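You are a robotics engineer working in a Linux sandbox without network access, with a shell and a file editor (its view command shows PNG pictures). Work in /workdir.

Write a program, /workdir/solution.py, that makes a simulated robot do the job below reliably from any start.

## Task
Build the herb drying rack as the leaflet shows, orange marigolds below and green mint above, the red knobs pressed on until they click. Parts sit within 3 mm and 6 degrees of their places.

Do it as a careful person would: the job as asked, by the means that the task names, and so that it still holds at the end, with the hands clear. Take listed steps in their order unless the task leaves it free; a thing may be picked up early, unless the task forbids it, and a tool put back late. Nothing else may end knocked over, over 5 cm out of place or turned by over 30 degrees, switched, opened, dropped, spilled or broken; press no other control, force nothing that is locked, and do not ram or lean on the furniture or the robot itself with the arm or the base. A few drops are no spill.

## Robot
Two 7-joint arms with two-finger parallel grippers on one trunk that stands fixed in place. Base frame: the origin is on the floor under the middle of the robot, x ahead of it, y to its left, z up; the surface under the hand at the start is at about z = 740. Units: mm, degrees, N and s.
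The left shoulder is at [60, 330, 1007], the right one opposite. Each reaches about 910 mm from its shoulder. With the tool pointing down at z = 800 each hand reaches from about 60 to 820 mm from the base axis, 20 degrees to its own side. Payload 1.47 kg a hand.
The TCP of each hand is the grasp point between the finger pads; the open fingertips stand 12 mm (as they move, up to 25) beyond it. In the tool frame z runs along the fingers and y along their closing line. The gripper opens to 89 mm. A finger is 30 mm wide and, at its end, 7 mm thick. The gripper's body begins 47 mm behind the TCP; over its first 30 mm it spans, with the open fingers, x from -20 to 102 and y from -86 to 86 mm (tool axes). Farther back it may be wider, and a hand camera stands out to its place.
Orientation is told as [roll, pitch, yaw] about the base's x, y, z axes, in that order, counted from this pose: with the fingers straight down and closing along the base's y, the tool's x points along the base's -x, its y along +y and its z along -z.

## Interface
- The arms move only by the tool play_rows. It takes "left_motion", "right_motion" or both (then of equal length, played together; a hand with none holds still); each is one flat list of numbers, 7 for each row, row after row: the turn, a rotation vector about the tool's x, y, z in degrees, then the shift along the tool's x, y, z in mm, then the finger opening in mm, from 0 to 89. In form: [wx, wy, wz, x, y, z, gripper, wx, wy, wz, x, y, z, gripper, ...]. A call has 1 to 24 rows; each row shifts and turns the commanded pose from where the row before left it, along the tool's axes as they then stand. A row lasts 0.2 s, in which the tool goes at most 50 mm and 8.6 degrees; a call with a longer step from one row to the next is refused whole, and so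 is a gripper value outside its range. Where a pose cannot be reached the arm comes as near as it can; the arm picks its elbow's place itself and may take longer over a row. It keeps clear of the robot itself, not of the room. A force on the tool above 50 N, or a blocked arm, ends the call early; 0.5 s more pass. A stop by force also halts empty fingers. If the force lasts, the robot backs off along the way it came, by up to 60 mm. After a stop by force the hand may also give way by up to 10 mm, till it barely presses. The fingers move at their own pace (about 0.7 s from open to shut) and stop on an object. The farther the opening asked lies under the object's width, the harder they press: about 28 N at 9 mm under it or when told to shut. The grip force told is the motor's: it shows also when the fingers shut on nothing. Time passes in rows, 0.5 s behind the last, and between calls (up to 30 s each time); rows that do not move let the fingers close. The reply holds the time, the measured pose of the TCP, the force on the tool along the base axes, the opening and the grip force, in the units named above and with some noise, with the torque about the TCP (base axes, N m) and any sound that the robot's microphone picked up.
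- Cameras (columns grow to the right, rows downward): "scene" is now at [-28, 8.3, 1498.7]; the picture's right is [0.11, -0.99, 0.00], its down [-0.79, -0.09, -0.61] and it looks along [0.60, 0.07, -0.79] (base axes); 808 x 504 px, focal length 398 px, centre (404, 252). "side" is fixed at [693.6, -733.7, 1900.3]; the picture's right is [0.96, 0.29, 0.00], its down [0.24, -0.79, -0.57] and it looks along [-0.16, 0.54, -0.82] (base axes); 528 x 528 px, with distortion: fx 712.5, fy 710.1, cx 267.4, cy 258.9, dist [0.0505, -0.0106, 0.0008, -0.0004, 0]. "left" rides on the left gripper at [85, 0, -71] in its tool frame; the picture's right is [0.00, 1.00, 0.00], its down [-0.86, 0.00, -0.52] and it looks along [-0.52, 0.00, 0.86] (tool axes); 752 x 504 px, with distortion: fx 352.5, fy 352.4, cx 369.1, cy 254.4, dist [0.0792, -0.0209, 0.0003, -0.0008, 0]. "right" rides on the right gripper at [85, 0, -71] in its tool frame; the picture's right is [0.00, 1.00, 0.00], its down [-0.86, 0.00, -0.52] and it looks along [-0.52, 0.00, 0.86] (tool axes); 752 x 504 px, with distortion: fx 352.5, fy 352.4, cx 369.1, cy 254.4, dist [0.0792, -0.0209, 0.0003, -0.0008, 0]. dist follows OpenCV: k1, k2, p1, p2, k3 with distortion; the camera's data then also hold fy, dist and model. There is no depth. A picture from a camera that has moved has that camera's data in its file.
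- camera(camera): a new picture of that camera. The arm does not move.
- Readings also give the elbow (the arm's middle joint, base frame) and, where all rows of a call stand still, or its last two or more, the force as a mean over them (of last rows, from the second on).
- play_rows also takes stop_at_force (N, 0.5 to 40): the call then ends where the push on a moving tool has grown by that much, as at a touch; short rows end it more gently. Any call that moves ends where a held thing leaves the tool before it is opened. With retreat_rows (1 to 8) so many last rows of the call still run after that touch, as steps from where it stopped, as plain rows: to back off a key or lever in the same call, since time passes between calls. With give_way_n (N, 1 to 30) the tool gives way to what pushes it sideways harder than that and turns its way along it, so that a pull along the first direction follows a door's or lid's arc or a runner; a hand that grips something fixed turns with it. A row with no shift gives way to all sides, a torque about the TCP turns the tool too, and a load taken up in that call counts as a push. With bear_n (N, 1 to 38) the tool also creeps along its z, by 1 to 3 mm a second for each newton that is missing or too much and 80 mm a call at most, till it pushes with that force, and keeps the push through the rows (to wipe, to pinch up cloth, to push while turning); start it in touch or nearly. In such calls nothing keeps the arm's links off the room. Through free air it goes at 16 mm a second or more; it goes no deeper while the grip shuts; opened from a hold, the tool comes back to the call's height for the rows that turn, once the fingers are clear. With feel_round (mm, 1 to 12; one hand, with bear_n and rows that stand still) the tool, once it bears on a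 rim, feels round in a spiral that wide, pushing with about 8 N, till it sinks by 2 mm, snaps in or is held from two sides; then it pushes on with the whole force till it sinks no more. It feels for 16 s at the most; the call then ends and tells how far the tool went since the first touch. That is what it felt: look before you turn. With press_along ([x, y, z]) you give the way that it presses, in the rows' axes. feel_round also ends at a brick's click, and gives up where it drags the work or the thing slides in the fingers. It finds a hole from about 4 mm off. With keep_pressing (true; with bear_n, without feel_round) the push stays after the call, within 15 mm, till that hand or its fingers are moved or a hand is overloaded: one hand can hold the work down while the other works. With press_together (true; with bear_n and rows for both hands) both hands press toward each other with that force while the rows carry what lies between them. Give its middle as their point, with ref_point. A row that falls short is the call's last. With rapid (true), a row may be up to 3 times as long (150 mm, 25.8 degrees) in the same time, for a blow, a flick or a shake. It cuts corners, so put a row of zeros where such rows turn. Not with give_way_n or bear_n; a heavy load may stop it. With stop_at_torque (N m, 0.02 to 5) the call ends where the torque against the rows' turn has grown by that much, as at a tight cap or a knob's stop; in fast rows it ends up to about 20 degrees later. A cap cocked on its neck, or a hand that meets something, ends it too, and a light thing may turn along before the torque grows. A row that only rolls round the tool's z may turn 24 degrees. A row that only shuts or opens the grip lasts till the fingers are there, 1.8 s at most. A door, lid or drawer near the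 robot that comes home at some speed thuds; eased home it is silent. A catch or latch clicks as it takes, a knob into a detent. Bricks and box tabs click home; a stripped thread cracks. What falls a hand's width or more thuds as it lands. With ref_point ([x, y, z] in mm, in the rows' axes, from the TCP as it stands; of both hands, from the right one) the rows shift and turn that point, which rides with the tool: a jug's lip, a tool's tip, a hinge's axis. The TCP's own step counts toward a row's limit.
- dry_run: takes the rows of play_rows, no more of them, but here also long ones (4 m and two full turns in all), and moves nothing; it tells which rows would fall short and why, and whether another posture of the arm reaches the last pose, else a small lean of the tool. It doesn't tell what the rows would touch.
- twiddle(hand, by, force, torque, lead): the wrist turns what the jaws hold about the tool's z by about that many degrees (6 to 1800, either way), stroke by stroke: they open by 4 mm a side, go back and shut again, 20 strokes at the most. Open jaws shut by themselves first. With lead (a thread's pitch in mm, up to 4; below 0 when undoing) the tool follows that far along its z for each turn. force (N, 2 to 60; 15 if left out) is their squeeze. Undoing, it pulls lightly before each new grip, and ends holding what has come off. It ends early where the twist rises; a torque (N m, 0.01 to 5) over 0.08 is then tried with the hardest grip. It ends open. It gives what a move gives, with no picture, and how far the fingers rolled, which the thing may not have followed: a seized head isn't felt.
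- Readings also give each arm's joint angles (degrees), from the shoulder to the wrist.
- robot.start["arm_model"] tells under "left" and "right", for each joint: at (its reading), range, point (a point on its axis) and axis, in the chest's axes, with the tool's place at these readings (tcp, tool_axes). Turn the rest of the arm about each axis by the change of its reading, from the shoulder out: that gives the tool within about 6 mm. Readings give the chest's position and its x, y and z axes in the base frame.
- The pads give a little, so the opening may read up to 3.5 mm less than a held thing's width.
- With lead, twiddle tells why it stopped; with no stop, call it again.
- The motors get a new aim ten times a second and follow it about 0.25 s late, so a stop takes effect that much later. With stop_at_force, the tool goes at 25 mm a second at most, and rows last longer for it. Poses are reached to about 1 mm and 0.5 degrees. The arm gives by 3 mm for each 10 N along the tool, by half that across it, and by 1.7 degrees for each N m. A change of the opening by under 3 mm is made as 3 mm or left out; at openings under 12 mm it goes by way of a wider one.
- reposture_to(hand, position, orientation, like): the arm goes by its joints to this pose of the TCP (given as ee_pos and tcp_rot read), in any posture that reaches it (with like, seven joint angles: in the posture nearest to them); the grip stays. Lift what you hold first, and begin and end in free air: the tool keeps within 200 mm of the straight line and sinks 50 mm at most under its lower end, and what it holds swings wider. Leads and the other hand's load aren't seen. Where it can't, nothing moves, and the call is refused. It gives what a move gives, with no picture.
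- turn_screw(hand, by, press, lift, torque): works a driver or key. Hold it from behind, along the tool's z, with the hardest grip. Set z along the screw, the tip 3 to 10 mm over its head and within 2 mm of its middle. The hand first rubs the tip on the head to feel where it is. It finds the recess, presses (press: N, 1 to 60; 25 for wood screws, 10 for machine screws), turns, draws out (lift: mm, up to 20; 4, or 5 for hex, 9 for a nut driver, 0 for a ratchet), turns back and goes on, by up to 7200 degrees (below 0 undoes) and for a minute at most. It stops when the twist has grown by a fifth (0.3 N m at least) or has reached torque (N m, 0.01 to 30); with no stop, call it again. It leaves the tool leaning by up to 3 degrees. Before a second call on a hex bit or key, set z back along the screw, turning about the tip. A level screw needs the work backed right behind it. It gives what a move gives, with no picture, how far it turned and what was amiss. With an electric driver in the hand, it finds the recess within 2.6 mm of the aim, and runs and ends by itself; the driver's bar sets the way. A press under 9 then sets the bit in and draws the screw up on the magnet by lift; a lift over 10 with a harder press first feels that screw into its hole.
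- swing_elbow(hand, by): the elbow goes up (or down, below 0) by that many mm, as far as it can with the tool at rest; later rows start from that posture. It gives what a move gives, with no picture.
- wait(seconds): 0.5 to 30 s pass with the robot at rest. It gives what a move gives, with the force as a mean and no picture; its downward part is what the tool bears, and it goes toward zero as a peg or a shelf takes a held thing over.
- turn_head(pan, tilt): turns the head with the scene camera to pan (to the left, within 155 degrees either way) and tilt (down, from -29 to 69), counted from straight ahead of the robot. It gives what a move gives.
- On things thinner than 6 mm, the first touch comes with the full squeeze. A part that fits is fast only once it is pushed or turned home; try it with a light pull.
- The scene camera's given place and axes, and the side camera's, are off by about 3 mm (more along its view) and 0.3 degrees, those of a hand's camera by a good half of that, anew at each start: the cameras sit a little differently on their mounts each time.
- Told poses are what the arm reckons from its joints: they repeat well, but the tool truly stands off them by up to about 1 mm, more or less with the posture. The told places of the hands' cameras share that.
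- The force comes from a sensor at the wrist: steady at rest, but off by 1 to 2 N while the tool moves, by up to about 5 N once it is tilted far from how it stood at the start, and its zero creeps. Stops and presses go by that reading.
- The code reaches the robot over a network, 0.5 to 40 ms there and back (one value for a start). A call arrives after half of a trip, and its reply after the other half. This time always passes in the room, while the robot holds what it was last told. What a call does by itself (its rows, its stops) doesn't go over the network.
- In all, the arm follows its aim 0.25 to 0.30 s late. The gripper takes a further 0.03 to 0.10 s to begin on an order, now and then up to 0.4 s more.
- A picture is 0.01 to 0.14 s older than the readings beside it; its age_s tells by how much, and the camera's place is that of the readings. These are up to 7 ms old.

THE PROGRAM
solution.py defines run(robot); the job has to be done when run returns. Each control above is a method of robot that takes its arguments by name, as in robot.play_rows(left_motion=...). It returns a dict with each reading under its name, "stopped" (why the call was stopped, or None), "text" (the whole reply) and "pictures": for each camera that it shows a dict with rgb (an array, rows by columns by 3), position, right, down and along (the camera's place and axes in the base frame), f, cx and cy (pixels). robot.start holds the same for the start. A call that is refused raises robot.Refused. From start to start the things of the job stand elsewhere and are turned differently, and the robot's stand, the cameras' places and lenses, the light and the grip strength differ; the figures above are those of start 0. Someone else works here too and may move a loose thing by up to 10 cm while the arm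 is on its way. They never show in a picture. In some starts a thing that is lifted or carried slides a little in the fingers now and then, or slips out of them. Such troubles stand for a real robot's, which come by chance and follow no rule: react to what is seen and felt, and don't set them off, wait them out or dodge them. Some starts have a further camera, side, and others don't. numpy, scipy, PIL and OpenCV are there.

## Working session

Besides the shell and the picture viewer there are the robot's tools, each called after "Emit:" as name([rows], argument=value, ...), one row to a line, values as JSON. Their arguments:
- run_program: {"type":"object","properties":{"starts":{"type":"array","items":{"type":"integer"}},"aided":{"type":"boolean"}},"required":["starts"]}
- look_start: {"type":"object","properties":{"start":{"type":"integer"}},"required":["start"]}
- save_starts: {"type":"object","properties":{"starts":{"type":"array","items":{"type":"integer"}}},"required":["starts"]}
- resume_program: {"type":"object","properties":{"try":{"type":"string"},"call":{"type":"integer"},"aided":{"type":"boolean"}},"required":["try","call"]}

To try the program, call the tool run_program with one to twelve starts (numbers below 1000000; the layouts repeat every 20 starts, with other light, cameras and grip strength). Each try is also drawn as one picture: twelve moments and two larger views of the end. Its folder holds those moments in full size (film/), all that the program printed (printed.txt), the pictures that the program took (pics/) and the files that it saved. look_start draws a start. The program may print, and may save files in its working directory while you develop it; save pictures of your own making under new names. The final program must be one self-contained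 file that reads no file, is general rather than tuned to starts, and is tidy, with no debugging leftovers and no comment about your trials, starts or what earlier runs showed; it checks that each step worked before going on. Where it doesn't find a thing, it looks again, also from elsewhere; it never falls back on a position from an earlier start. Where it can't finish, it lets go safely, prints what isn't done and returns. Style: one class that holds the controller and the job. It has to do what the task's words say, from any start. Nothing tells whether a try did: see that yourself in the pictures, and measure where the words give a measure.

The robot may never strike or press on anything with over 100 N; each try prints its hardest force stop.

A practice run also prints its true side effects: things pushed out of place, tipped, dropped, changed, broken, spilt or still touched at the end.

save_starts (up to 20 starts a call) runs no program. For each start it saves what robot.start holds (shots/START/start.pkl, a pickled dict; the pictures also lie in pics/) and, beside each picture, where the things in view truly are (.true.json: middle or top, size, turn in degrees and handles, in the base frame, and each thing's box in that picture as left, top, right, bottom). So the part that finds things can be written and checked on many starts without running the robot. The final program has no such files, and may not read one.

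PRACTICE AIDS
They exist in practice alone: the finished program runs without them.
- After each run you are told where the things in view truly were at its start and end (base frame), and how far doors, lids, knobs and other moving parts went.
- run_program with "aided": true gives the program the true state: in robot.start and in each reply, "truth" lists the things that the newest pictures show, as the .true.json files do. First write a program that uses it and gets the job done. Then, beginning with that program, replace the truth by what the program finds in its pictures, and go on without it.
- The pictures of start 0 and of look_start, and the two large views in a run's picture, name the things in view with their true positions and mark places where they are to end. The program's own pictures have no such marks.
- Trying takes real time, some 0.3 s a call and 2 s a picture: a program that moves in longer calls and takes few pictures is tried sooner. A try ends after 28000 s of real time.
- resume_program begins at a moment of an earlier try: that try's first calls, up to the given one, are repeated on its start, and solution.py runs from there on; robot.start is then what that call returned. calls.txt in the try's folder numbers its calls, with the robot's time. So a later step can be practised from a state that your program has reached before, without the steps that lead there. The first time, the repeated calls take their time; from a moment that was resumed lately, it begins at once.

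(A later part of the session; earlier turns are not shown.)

Emit:
run_program(starts=[48,49,50,51,52,53,54,55], aided=true)

```text
start 48: the program ran to its end; ended at 606 s after 317 calls; force stops 0; side effects: none; picture: runs/017_start48/film.png
truly, at the start (base frame, mm): drying rack base middle [520.0, -10.0, 758.0], turned -90.0 degrees; marigold screen middle [562.0, 286.0, 753.0], turned -81.0 degrees; mint screen middle [661.0, -396.0, 753.0], turned 74.0 degrees; short post middle [311.0, -46.0, 780.0], turned 122.0 degrees; long post middle [350.0, 290.0, 789.0], turned -84.0 degrees; short post middle [563.0, -172.0, 780.0], turned 179.0 degrees; long post middle [508.0, -200.0, 789.0], turned -121.0 degrees; short post middle [623.0, 139.0, 780.0], turned 114.0 degrees; long post middle [399.0, 339.0, 789.0], turned -115.0 degrees; short post middle [399.0, 35.0, 780.0], turned 89.0 degrees; long post middle [397.0, -370.0, 789.0], turned -58.0 degrees; post knob middle [381.0, -93.0, 754.0], turned 79.0 degrees; post knob middle [316.0, -158.0, 754.0], turned 143.0 degrees; post knob middle [512.0, 130.0, 754.0], turned -73.0 degrees; post knob middle [314.0, 135.0, 754.0], turned 110.0 degrees; leaflet middle [768.0, 17.0, 873.0], turned -90.0 degrees
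truly, at the end (base frame, mm): drying rack base middle [519.0, -10.0, 758.0], turned -90.0 degrees; marigold screen middle [520.0, -4.0, 841.0], turned -90.0 degrees; mint screen middle [584.0, -209.0, 765.0], turned 75.0 degrees; short post middle [461.0, -98.0, 803.0], turned 106.0 degrees; long post middle [462.0, 88.0, 878.0], turned -98.0 degrees; short post middle [577.0, -98.0, 803.0], turned 178.0 degrees; long post middle [574.0, -27.0, 865.0], turned -177.0 degrees; short post middle [578.0, 80.0, 803.0], turned 114.0 degrees; long post middle [577.0, 88.0, 878.0], turned -145.0 degrees; short post middle [462.0, 80.0, 803.0], turned 72.0 degrees; long post middle [378.0, -43.0, 751.0], turned -154.0 degrees; post knob middle [376.0, -99.0, 754.0], turned 72.0 degrees; post knob middle [316.0, -158.0, 754.0], turned 143.0 degrees; post knob middle [512.0, 130.0, 754.0], turned -73.0 degrees; post knob middle [314.0, 135.0, 754.0], turned 110.0 degrees; honey dish middle [414.0, 763.0, 757.0], turned -90.0 degrees
Trying again: a short post slipped out of the fingers.
Trying again: a mint screen slipped out of the fingers.
Trying again: a mint screen slipped out of the fingers.
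Trying again: the rack is not where it was.
Stopping: the base is nowhere to be seen.
Not done: a mint screen is not on; a knob is not on; a knob is not on; a knob is not on; a knob is not on.

start 49: the program ran to its end; ended at 590 s after 335 calls; force stops 0; side effects: none; picture: runs/017_start49/film.png
truly, at the start (base frame, mm): drying rack base middle [479.0, 62.0, 758.0], turned 95.0 degrees; marigold screen middle [509.0, 431.0, 753.0], turned -104.0 degrees; mint screen middle [537.0, -174.0, 753.0], turned -86.0 degrees; short post middle [334.0, 4.0, 780.0], turned -162.0 degrees; long post middle [318.0, 386.0, 789.0], turned -61.0 degrees; short post middle [370.0, -310.0, 780.0], turned -120.0 degrees; long post middle [277.0, -112.0, 789.0], turned -56.0 degrees; short post middle [323.0, 294.0, 780.0], turned -25.0 degrees; long post middle [255.0, 386.0, 789.0], turned -74.0 degrees; short post middle [370.0, -225.0, 780.0], turned -37.0 degrees; long post middle [424.0, -157.0, 789.0], turned -105.0 degrees; post knob middle [461.0, 275.0, 754.0], turned -115.0 degrees; post knob middle [542.0, 236.0, 754.0], turned 166.0 degrees; post knob middle [352.0, 481.0, 754.0], turned -129.0 degrees; post knob middle [279.0, 89.0, 754.0], turned 178.0 degrees; leaflet middle [760.0, 13.0, 873.0], turned -84.0 degrees
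truly, at the end (base frame, mm): drying rack base middle [479.0, 62.0, 758.0], turned 95.0 degrees; marigold screen middle [480.0, 62.0, 825.0], turned -85.0 degrees; mint screen middle [480.0, 62.0, 911.0], turned -85.0 degrees; short post middle [529.0, 155.0, 802.0], turned -136.0 degrees; long post middle [529.0, 155.0, 877.0], turned -101.0 degrees; short post middle [546.0, -20.0, 802.0], turned -84.0 degrees; long post middle [430.0, -32.0, 877.0], turned -36.0 degrees; short post middle [414.0, 144.0, 802.0], turned -35.0 degrees; long post middle [414.0, 144.0, 877.0], turned -99.0 degrees; short post middle [430.0, -31.0, 802.0], turned -16.0 degrees; long post middle [546.0, -21.0, 877.0], turned -100.0 degrees; post knob middle [529.0, 155.0, 928.0], turned -125.0 degrees; post knob middle [546.0, -20.0, 928.0], turned 141.0 degrees; post knob middle [414.0, 144.0, 928.0], turned 109.0 degrees; post knob middle [430.0, -31.0, 928.0], turned 152.0 degrees; lavender basket middle [375.0, -725.0, 763.0], turned -90.0 degrees
Trying again: a short post slipped out of the fingers.
Trying again: a knob slipped out of the fingers.
Trying again: a knob slipped out of the fingers.
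The rack is built.

start 50: the program ran to its end; ended at 817 s after 454 calls; force stops 0; side effects: none; picture: runs/017_start50/film.png
truly, at the start (base frame, mm): drying rack base middle [545.0, 155.0, 758.0], turned -84.0 degrees; marigold screen middle [625.0, 519.0, 753.0], turned 49.0 degrees; mint screen middle [604.0, -75.0, 753.0], turned 89.0 degrees; short post middle [363.0, 193.0, 780.0], turned 10.0 degrees; long post middle [510.0, 347.0, 789.0], turned -57.0 degrees; short post middle [394.0, 8.0, 780.0], turned -170.0 degrees; long post middle [437.0, -31.0, 789.0], turned -108.0 degrees; short post middle [297.0, 431.0, 780.0], turned -159.0 degrees; long post middle [294.0, 474.0, 789.0], turned -70.0 degrees; short post middle [360.0, -234.0, 780.0], turned -17.0 degrees; long post middle [404.0, -219.0, 789.0], turned -106.0 degrees; post knob middle [323.0, 197.0, 754.0], turned 94.0 degrees; post knob middle [480.0, 14.0, 754.0], turned 175.0 degrees; post knob middle [285.0, 129.0, 754.0], turned 83.0 degrees; post knob middle [378.0, 250.0, 754.0], turned 146.0 degrees; leaflet middle [802.0, 153.0, 873.0], turned -88.0 degrees
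truly, at the end (base frame, mm): drying rack base middle [545.0, 155.0, 758.0], turned -84.0 degrees; marigold screen middle [545.0, 154.0, 825.0], turned -84.0 degrees; mint screen middle [545.0, 155.0, 911.0], turned 95.0 degrees; short post middle [479.0, 237.0, 802.0], turned 17.0 degrees; long post middle [594.0, 248.0, 877.0], turned -66.0 degrees; short post middle [496.0, 61.0, 802.0], turned 180.0 degrees; long post middle [496.0, 61.0, 877.0], turned -102.0 degrees; short post middle [594.0, 248.0, 802.0], turned 161.0 degrees; long post middle [479.0, 236.0, 877.0], turned -109.0 degrees; short post middle [611.0, 73.0, 802.0], turned 19.0 degrees; long post middle [611.0, 73.0, 877.0], turned -70.0 degrees; post knob middle [592.0, 750.0, 746.0], turned 157.0 degrees; post knob middle [611.0, 73.0, 928.0], turned 136.0 degrees; post knob middle [496.0, 61.0, 928.0], turned 57.0 degrees; post knob middle [479.0, 236.0, 928.0], turned 173.0 degrees; lavender basket middle [424.0, -675.0, 763.0], turned -90.0 degrees
Trying again: a short post is not where it was.
Trying again: a short post is not where it was.
Trying again: a short post is not where it was.
Trying again: a short post is not where it was.
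Trying again: a knob slipped out of the fingers.
Trying again: a knob is not where it was.
Trying again: a knob slipped out of the fingers.
Trying again: a knob slipped out of the fingers.
Trying again: a knob is not where it was.
Trying again: a knob is not where it was.
Trying again: a knob is not where it was.
Trying again: a knob is not where it was.
Stopping: no arm can bring a knob to its place.
Not done: a knob is not on.

start 51: the program ran to its end; ended at 653 s after 365 calls; force stops 0; side effects: none; picture: runs/017_start51/film.png
truly, at the start (base frame, mm): drying rack base middle [472.0, 195.0, 758.0], turned -114.0 degrees; marigold screen middle [527.0, 524.0, 753.0], turned -108.0 degrees; mint screen middle [499.0, -95.0, 753.0], turned 1.0 degrees; short post middle [291.0, 159.0, 780.0], turned -78.0 degrees; long post middle [283.0, 434.0, 789.0], turned -97.0 degrees; short post middle [351.0, -372.0, 780.0], turned 124.0 degrees; long post middle [427.0, -203.0, 789.0], turned -128.0 degrees; short post middle [347.0, 361.0, 780.0], turned 2.0 degrees; long post middle [384.0, 480.0, 789.0], turned -128.0 degrees; short post middle [248.0, -236.0, 780.0], turned 3.0 degrees; long post middle [287.0, -258.0, 789.0], turned -98.0 degrees; post knob middle [302.0, 287.0, 754.0], turned 42.0 degrees; post knob middle [260.0, 46.0, 754.0], turned 175.0 degrees; post knob middle [306.0, 213.0, 754.0], turned 18.0 degrees; post knob middle [293.0, -39.0, 754.0], turned 79.0 degrees; leaflet middle [726.0, 12.0, 873.0], turned -86.0 degrees
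truly, at the end (base frame, mm): drying rack base middle [472.0, 195.0, 758.0], turned -114.0 degrees; marigold screen middle [473.0, 195.0, 825.0], turned -114.0 degrees; mint screen middle [473.0, 195.0, 911.0], turned 66.0 degrees; short post middle [383.0, 138.0, 802.0], turned -88.0 degrees; long post middle [456.0, 299.0, 877.0], turned -122.0 degrees; short post middle [489.0, 91.0, 802.0], turned 175.0 degrees; long post middle [489.0, 91.0, 877.0], turned -107.0 degrees; short post middle [456.0, 299.0, 802.0], turned -13.0 degrees; long post middle [562.0, 251.0, 877.0], turned 113.0 degrees; short post middle [561.0, 251.0, 802.0], turned 69.0 degrees; long post middle [384.0, 139.0, 877.0], turned -63.0 degrees; post knob middle [384.0, 139.0, 928.0], turned 33.0 degrees; post knob middle [456.0, 298.0, 928.0], turned -134.0 degrees; post knob middle [489.0, 91.0, 928.0], turned -6.0 degrees; post knob middle [562.0, 252.0, 928.0], turned 133.0 degrees; lavender basket middle [375.0, -675.0, 763.0], turned -90.0 degrees
Trying again: a marigold screen slipped out of the fingers.
Trying again: a marigold screen slipped out of the fingers.
Trying again: a marigold screen slipped out of the fingers.
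Trying again: a long post slipped out of the fingers.
The rack is built.

start 52: the program ran to its end; ended at 562 s after 347 calls; force stops 0; side effects: none; picture: runs/017_start52/film.png
truly, at the start (base frame, mm): drying rack base middle [532.0, 23.0, 758.0], turned 89.0 degrees; marigold screen middle [645.0, 375.0, 753.0], turned 79.0 degrees; mint screen middle [590.0, -273.0, 753.0], turned -93.0 degrees; short post middle [289.0, 177.0, 780.0], turned 48.0 degrees; long post middle [417.0, 285.0, 789.0], turned -69.0 degrees; short post middle [403.0, -67.0, 780.0], turned -101.0 degrees; long post middle [416.0, -280.0, 789.0], turned -81.0 degrees; short post middle [315.0, 308.0, 780.0], turned -166.0 degrees; long post middle [478.0, 401.0, 789.0], turned -83.0 degrees; short post middle [358.0, 90.0, 780.0], turned -11.0 degrees; long post middle [461.0, -306.0, 789.0], turned -108.0 degrees; post knob middle [298.0, 114.0, 754.0], turned -178.0 degrees; post knob middle [358.0, -105.0, 754.0], turned -57.0 degrees; post knob middle [367.0, 251.0, 754.0], turned -89.0 degrees; post knob middle [389.0, 25.0, 754.0], turned -98.0 degrees; leaflet middle [783.0, -40.0, 873.0], turned -88.0 degrees
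truly, at the end (base frame, mm): drying rack base middle [532.0, 23.0, 758.0], turned 89.0 degrees; marigold screen middle [532.0, 23.0, 825.0], turned 89.0 degrees; mint screen middle [533.0, 23.0, 911.0], turned -91.0 degrees; short post middle [589.0, -66.0, 802.0], turned 2.0 degrees; long post middle [476.0, 112.0, 877.0], turned -85.0 degrees; short post middle [473.0, -64.0, 802.0], turned -101.0 degrees; long post middle [473.0, -64.0, 877.0], turned -52.0 degrees; short post middle [592.0, 110.0, 802.0], turned 147.0 degrees; long post middle [592.0, 110.0, 877.0], turned -117.0 degrees; short post middle [476.0, 112.0, 802.0], turned 4.0 degrees; long post middle [589.0, -66.0, 877.0], turned -79.0 degrees; post knob middle [589.0, -66.0, 928.0], turned 153.0 degrees; post knob middle [473.0, -64.0, 928.0], turned -43.0 degrees; post knob middle [476.0, 112.0, 928.0], turned -105.0 degrees; post knob middle [592.0, 110.0, 928.0], turned -112.0 degrees; lavender basket middle [425.0, -775.0, 763.0], turned -90.0 degrees
Trying again: a marigold screen slipped out of the fingers.
Trying again: a long post slipped out of the fingers.
Trying again: a mint screen slipped out of the fingers.
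Trying again: a knob slipped out of the fingers.
The rack is built.

start 53: the program ran to its end; ended at 562 s after 318 calls; force stops 0; side effects: none; picture: runs/017_start53/film.png
truly, at the start (base frame, mm): drying rack base middle [482.0, 58.0, 758.0], turned -31.0 degrees; marigold screen middle [585.0, 318.0, 753.0], turned 84.0 degrees; mint screen middle [571.0, -254.0, 753.0], turned 80.0 degrees; short post middle [397.0, 285.0, 780.0], turned 71.0 degrees; long post middle [434.0, 229.0, 789.0], turned -122.0 degrees; short post middle [324.0, -205.0, 780.0], turned -31.0 degrees; long post middle [457.0, -256.0, 789.0], turned -83.0 degrees; short post middle [326.0, 131.0, 780.0], turned 178.0 degrees; long post middle [373.0, 396.0, 789.0], turned -96.0 degrees; short post middle [400.0, -177.0, 780.0], turned 58.0 degrees; long post middle [300.0, -283.0, 789.0], turned -125.0 degrees; post knob middle [289.0, 11.0, 754.0], turned -35.0 degrees; post knob middle [322.0, 198.0, 754.0], turned 168.0 degrees; post knob middle [316.0, 272.0, 754.0], turned 115.0 degrees; post knob middle [427.0, -439.0, 754.0], turned 159.0 degrees; leaflet middle [798.0, 109.0, 873.0], turned -94.0 degrees
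truly, at the end (base frame, mm): drying rack base middle [482.0, 58.0, 758.0], turned -31.0 degrees; marigold screen middle [483.0, 58.0, 825.0], turned -32.0 degrees; mint screen middle [483.0, 59.0, 911.0], turned 148.0 degrees; short post middle [438.0, 154.0, 802.0], turned 54.0 degrees; long post middle [588.0, 62.0, 877.0], turned -167.0 degrees; short post middle [588.0, 62.0, 802.0], turned 13.0 degrees; long post middle [527.0, -37.0, 877.0], turned -55.0 degrees; short post middle [377.0, 55.0, 802.0], turned 162.0 degrees; long post middle [438.0, 154.0, 877.0], turned -128.0 degrees; short post middle [527.0, -37.0, 802.0], turned 71.0 degrees; long post middle [377.0, 55.0, 877.0], turned -97.0 degrees; post knob middle [465.0, 97.0, 912.0], turned -36.0 degrees; post knob middle [377.0, 55.0, 928.0], turned 151.0 degrees; post knob middle [438.0, 154.0, 928.0], turned 97.0 degrees; post knob middle [311.0, -238.0, 752.0], turned -144.0 degrees; leaflet middle [798.0, 109.0, 873.0], turned -94.0 degrees
Trying again: a long post slipped out of the fingers.
Trying again: a mint screen slipped out of the fingers.
Trying again: a knob slipped out of the fingers.
Trying again: a knob slipped out of the fingers.
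Stopping: no arm can bring a knob to its place.
Not done: a knob is not on; a knob is not on.

start 54: the program ran to its end; ended at 596 s after 360 calls; force stops 0; side effects: none; picture: runs/017_start54/film.png
truly, at the start (base frame, mm): drying rack base middle [503.0, 65.0, 758.0], turned -74.0 degrees; marigold screen middle [605.0, 423.0, 753.0], turned 17.0 degrees; mint screen middle [571.0, -183.0, 753.0], turned -93.0 degrees; short post middle [286.0, 176.0, 780.0], turned -145.0 degrees; long post middle [496.0, 270.0, 789.0], turned -90.0 degrees; short post middle [313.0, -19.0, 780.0], turned 83.0 degrees; long post middle [380.0, -108.0, 789.0], turned -73.0 degrees; short post middle [446.0, 289.0, 780.0], turned -8.0 degrees; long post middle [374.0, 370.0, 789.0], turned -67.0 degrees; short post middle [332.0, -316.0, 780.0], turned -120.0 degrees; long post middle [452.0, -158.0, 789.0], turned -58.0 degrees; post knob middle [348.0, 181.0, 754.0], turned -83.0 degrees; post knob middle [356.0, -28.0, 754.0], turned -172.0 degrees; post knob middle [423.0, 479.0, 754.0], turned -97.0 degrees; post knob middle [282.0, -100.0, 754.0], turned 175.0 degrees; leaflet middle [773.0, 89.0, 873.0], turned -88.0 degrees
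truly, at the end (base frame, mm): drying rack base middle [503.0, 65.0, 758.0], turned -74.0 degrees; marigold screen middle [503.0, 65.0, 825.0], turned 106.0 degrees; mint screen middle [504.0, 64.0, 911.0], turned -74.0 degrees; short post middle [423.0, 133.0, 803.0], turned -160.0 degrees; long post middle [535.0, 165.0, 877.0], turned -104.0 degrees; short post middle [472.0, -36.0, 802.0], turned 69.0 degrees; long post middle [472.0, -36.0, 877.0], turned -73.0 degrees; short post middle [535.0, 165.0, 802.0], turned -22.0 degrees; long post middle [423.0, 133.0, 877.0], turned -96.0 degrees; short post middle [583.0, -4.0, 803.0], turned -88.0 degrees; long post middle [583.0, -4.0, 877.0], turned -41.0 degrees; post knob middle [423.0, 133.0, 928.0], turned -97.0 degrees; post knob middle [583.0, -4.0, 928.0], turned 175.0 degrees; post knob middle [535.0, 165.0, 928.0], turned -141.0 degrees; post knob middle [472.0, -36.0, 928.0], turned 153.0 degrees; lavender basket middle [375.0, -725.0, 763.0], turned -90.0 degrees
Trying again: a short post slipped out of the fingers.
Trying again: a marigold screen slipped out of the fingers.
Trying again: a marigold screen slipped out of the fingers.
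Trying again: a marigold screen slipped out of the fingers.
Trying again: a knob is not where it was.
The rack is built.

start 55: the program ran to its end; ended at 577 s after 340 calls; force stops 0; side effects: none; picture: runs/017_start55/film.png
truly, at the start (base frame, mm): drying rack base middle [447.0, 180.0, 758.0], turned 172.0 degrees; marigold screen middle [607.0, 500.0, 753.0], turned -83.0 degrees; mint screen middle [560.0, -101.0, 753.0], turned -124.0 degrees; short post middle [516.0, 301.0, 780.0], turned -174.0 degrees; long post middle [296.0, 458.0, 789.0], turned -51.0 degrees; short post middle [646.0, 266.0, 780.0], turned 164.0 degrees; long post middle [379.0, -80.0, 789.0], turned -71.0 degrees; short post middle [431.0, 447.0, 780.0], turned -36.0 degrees; long post middle [449.0, 574.0, 789.0], turned -69.0 degrees; short post middle [363.0, 54.0, 780.0], turned 58.0 degrees; long post middle [319.0, -148.0, 789.0], turned -94.0 degrees; post knob middle [374.0, 375.0, 754.0], turned -136.0 degrees; post knob middle [277.0, 277.0, 754.0], turned 150.0 degrees; post knob middle [292.0, -20.0, 754.0], turned 60.0 degrees; post knob middle [502.0, 357.0, 754.0], turned 165.0 degrees
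truly, at the end (base frame, mm): drying rack base middle [447.0, 180.0, 758.0], turned 172.0 degrees; marigold screen middle [448.0, 180.0, 825.0], turned 172.0 degrees; mint screen middle [447.0, 180.0, 911.0], turned 171.0 degrees; short post middle [543.0, 225.0, 802.0], turned 179.0 degrees; long post middle [369.0, 250.0, 877.0], turned -89.0 degrees; short post middle [526.0, 110.0, 802.0], turned 174.0 degrees; long post middle [526.0, 110.0, 877.0], turned -49.0 degrees; short post middle [369.0, 250.0, 802.0], turned -73.0 degrees; long post middle [543.0, 224.0, 877.0], turned -108.0 degrees; short post middle [352.0, 135.0, 802.0], turned 65.0 degrees; long post middle [352.0, 136.0, 877.0], turned -96.0 degrees; post knob middle [369.0, 250.0, 928.0], turned -159.0 degrees; post knob middle [352.0, 136.0, 928.0], turned 142.0 degrees; post knob middle [526.0, 110.0, 928.0], turned 97.0 degrees; post knob middle [543.0, 225.0, 928.0], turned 157.0 degrees; lavender basket middle [424.0, -625.0, 763.0], turned -90.0 degrees
Trying again: a short post slipped out of the fingers.
Trying again: a short post slipped out of the fingers.
Trying again: a marigold screen slipped out of the fingers.
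Trying again: a long post slipped out of the fingers.
The rack is built.
```

```bash
cd /workdir; ls; wc -l src/*.py dev/tail.py; cat build.sh; cat dev/tail.py
```

```text
build.sh
dev
log.txt
pics
runs
shots
solution.py
src
src_v1
src_v2
start0
summ.py
  300 src/a_geom.py
  365 src/b_vision.py
  183 src/c_plan.py
  635 src/d_job.py
   86 dev/tail.py
 1569 total
#!/bin/sh
cd /workdir; cat src/a_geom.py src/b_vision.py src/c_plan.py src/d_job.py > solution.py
[ "$1" = clean ] || cat dev/tail.py >> solution.py
python3 -c "import time;t=time.time();import solution;print('import',time.time()-t)"


# ================================================================ development hooks
import time as _time, pickle as _pickle
np.set_printoptions(precision=1, suppress=True, linewidth=200)
_KIND={'drying rack base':'base','marigold screen':'marigold','mint screen':'mint','short post':'short','long post':'long','post knob':'knob','leaflet':'leaflet'}
_S=SimpleNamespace(truth=[],n=0,t0=_time.time(),fits=[],log=[],me=None)
import builtins as _b
_DROP=0.3
_F=open('log.txt','w') if __name__!='solution' or True else None
def print(*a): _b.print(*a); _b.print(*a,file=_F,flush=True)
def _p(*a): _b.print(f"[{_S.me.readings['time_s'] if _S.me else 0:.0f}s r{_time.time()-_S.t0:.0f} p{_S.n}]",*a,file=_F,flush=True)
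def _d(P): return None if P is None else f"{P[:3,3]} sl{slant(P[:3,2]):.1f} yaw{heading(P[:3,0]):.1f}"
def _true(kind,P):
    c=apply(P,UP*height(kind)/2); L=[t for t in _S.truth if _KIND.get(t['name'])==kind]
    if not L: return None
    return min(L,key=lambda t:norm(np.array(t['centre'])-c))
def _err(kind,P):
    t=_true(kind,P)
    return '' if t is None else f"ERR{apply(P,UP*height(kind)/2)-t['centre']} tt{t['tilt']}"+(f" dyaw{wrap(heading(P[:3,0])-t['yaw'],180):.1f}" if kind not in ROUND else '')
class _Robot:
    def __init__(s,r): s.r=r; s.start=r.start; s.Refused=r.Refused
    def __getattr__(s,n):
        def f(**kw):
            me=_S.me
            if _DROP and n=='play_rows' and me and me.load and len(kw)==1:
                key=next(iter(kw)); R=np.array(kw[key]).reshape(-1,7); ld=me.load
                if not hasattr(ld,'drop'): ld.drop=_S.rng.integers(2,16) if _S.rng.random()<_DROP*{"short":0.4,"long":0.6,"knob":1.2}.get(ld.part.kind,1.5) and _S.drops<4 else 1e9
                if ld.drop<len(R):
                    k=int(ld.drop); R=R[:k+3][:24].copy(); R[k:,6]=min(ld.width+22,89); _S.drops+=1; ld.drop=1e9
                    s.r.play_rows(**{key:R.ravel().tolist()}); r=s.r.play_rows(**{key:[0]*6+[R[-1,6]]}); r=s.r.play_rows(**{key:[0]*7})
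                    _p('DROPPED',ld.part.kind,r[ld.hand+'_ee_pos'])
                    return r
                ld.drop-=len(R)
            r=getattr(s.r,n)(**kw)
            if n=='camera': _S.n+=1; _S.truth=r.get('truth',[]); _S.pic=(kw['camera'],r)
            if n=='dry_run' and 'fall short' in r['text']: _p('dry',r['text'][:300])
            if n=='play_rows':
                h='left' if 'left_motion' in kw else 'right'
                if r['stopped'] or r.get('heard') or 'bear_n' in kw or kw.get('stop_at_force',0)>10: _p('  play',h,{k:v for k,v in kw.items() if 'motion' not in k and k!='press_along'},r[h+'_ee_pos'],'F',r[h+'_ft_force'],'w',r[h+'_grip_width'],str(r['stopped'])[:90],r.get('heard'))
            return r
        return f
_fit=fit_edges
def fit_edges(view,pieces,others,*a,**k):
    m,s=_fit(view,pieces,others,*a,**k); _S.fits.append(round(float(s),2)); return m,s
def _wrap(name,before=None,after=None):
    f=getattr(RackBuilder,name)
    def g(self,*a,**k):
        _S.me=self
        if before: before(self,*a,**k)
        _S.fits=[]; r=f(self,*a,**k)
        if after: after(self,r,*a,**k)
        return r
    setattr(RackBuilder,name,g)
def _look(s,r,hand):
    c,rep=_S.pic; pic={k:v for k,v in rep['pictures'][c].items() if k!='rgb'}
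    _S.log.append(dict(n=_S.n,hand=hand,pic=pic,tool=s.tool(hand),width=s.readings[hand+'_grip_width'],truth=_S.truth,mnt=s.cameras[hand],things=[(t.kind,t.pose,t.seat is not None,bool(s.load and s.load.part is t)) for t in s.things]))
_wrap('look',after=_look)
def _sb(s): _S.miss=s.missing()
def _sa(s,r):
    for t in _S.miss:
        if t.pose is not None: _p('found',t.kind,_d(t.pose),_err(t.kind,t.pose))
    if s.missing(): _p('missing',[t.kind for t in s.missing()],_S.fits)
_wrap('search',_sb,_sa)
_wrap('lose',lambda s,t:_p('LOSE',t.kind,_d(t.pose)))
_wrap('look_at',after=lambda s,r,spot:_p('look_at',spot,s.busy,s.aims[s.busy][:3,3]))
_wrap('measure',after=lambda s,r,t,v:(not r or norm(t.pose[:2,3]-s.aims[s.busy][:2,3])<30) and _p('  measure',t.kind,r,_S.fits,_d(t.pose),_err(t.kind,t.pose)))
_wrap('plan',after=lambda s,r,part,goals,seating:_p('PLAN',part.kind,part.pose[:3,3],'seat' if seating else 'relay',r and f"{r.hand} cost {r.cost:.1f} to {r.end[:3,3]} twist {twist(r.hand,r.pick):.0f}>{twist(r.hand,r.put):.0f} lean {slant(-r.pick[:3,2]):.0f}>{slant(-r.put[:3,2]):.0f} w{r.width}"))
_wrap('sight_load',after=lambda s,r,v:_p('  load',r,_S.fits,'grip',s.load.grip[:3,3],f'axis{np.degrees(s.load.grip[:2,2])}',_err(s.load.part.kind,s.load.part.pose)))
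def _rack(s,r,v,seat):
    e=''
    r=s.base.pose@seat.offset
    if _S.truth:
        below={'short':'base','marigold':'base','long':'marigold','mint':'marigold','knob':'mint'}[seat.kind]; lv=0 if below=='base' else STEPS[below][0]
        e=_err(below,raised(r@inverse(seat.offset),lv))
    _p('  rack',_S.fits,_d(r),e)
_wrap('sight_rack',after=_rack)
_wrap('push_on',after=lambda s,r,seat,tool,feel:_p('  push_on',r,'left',round(s.tool(s.busy)[2,3]-tool[2,3],1),'xy',s.tool(s.busy)[:2,3]-tool[:2,3]))
_wrap('confirm',after=lambda s,r,h,part,seat:_p('SEATED',part.kind,_S.fits,part.fast,_err(part.kind,part.pose)))
_wrap('press',after=lambda s,r,part,seat,force:_p('PRESS',part.kind,force,r,s.busy,f'lean {slant(-s.aims[s.busy][:3,2]):.0f}'))
def run(robot):
    _S.rng=np.random.default_rng(int(robot.start['pictures']['left']['rgb'].sum())); _S.drops=0
    try: RackBuilder(_Robot(robot)).run()
    except Exception as e:
        import traceback; _p('Error',traceback.format_exc()); _b.print('CRASH',repr(e))
    finally: _pickle.dump(_S.log,open('log.pkl','wb'))
```

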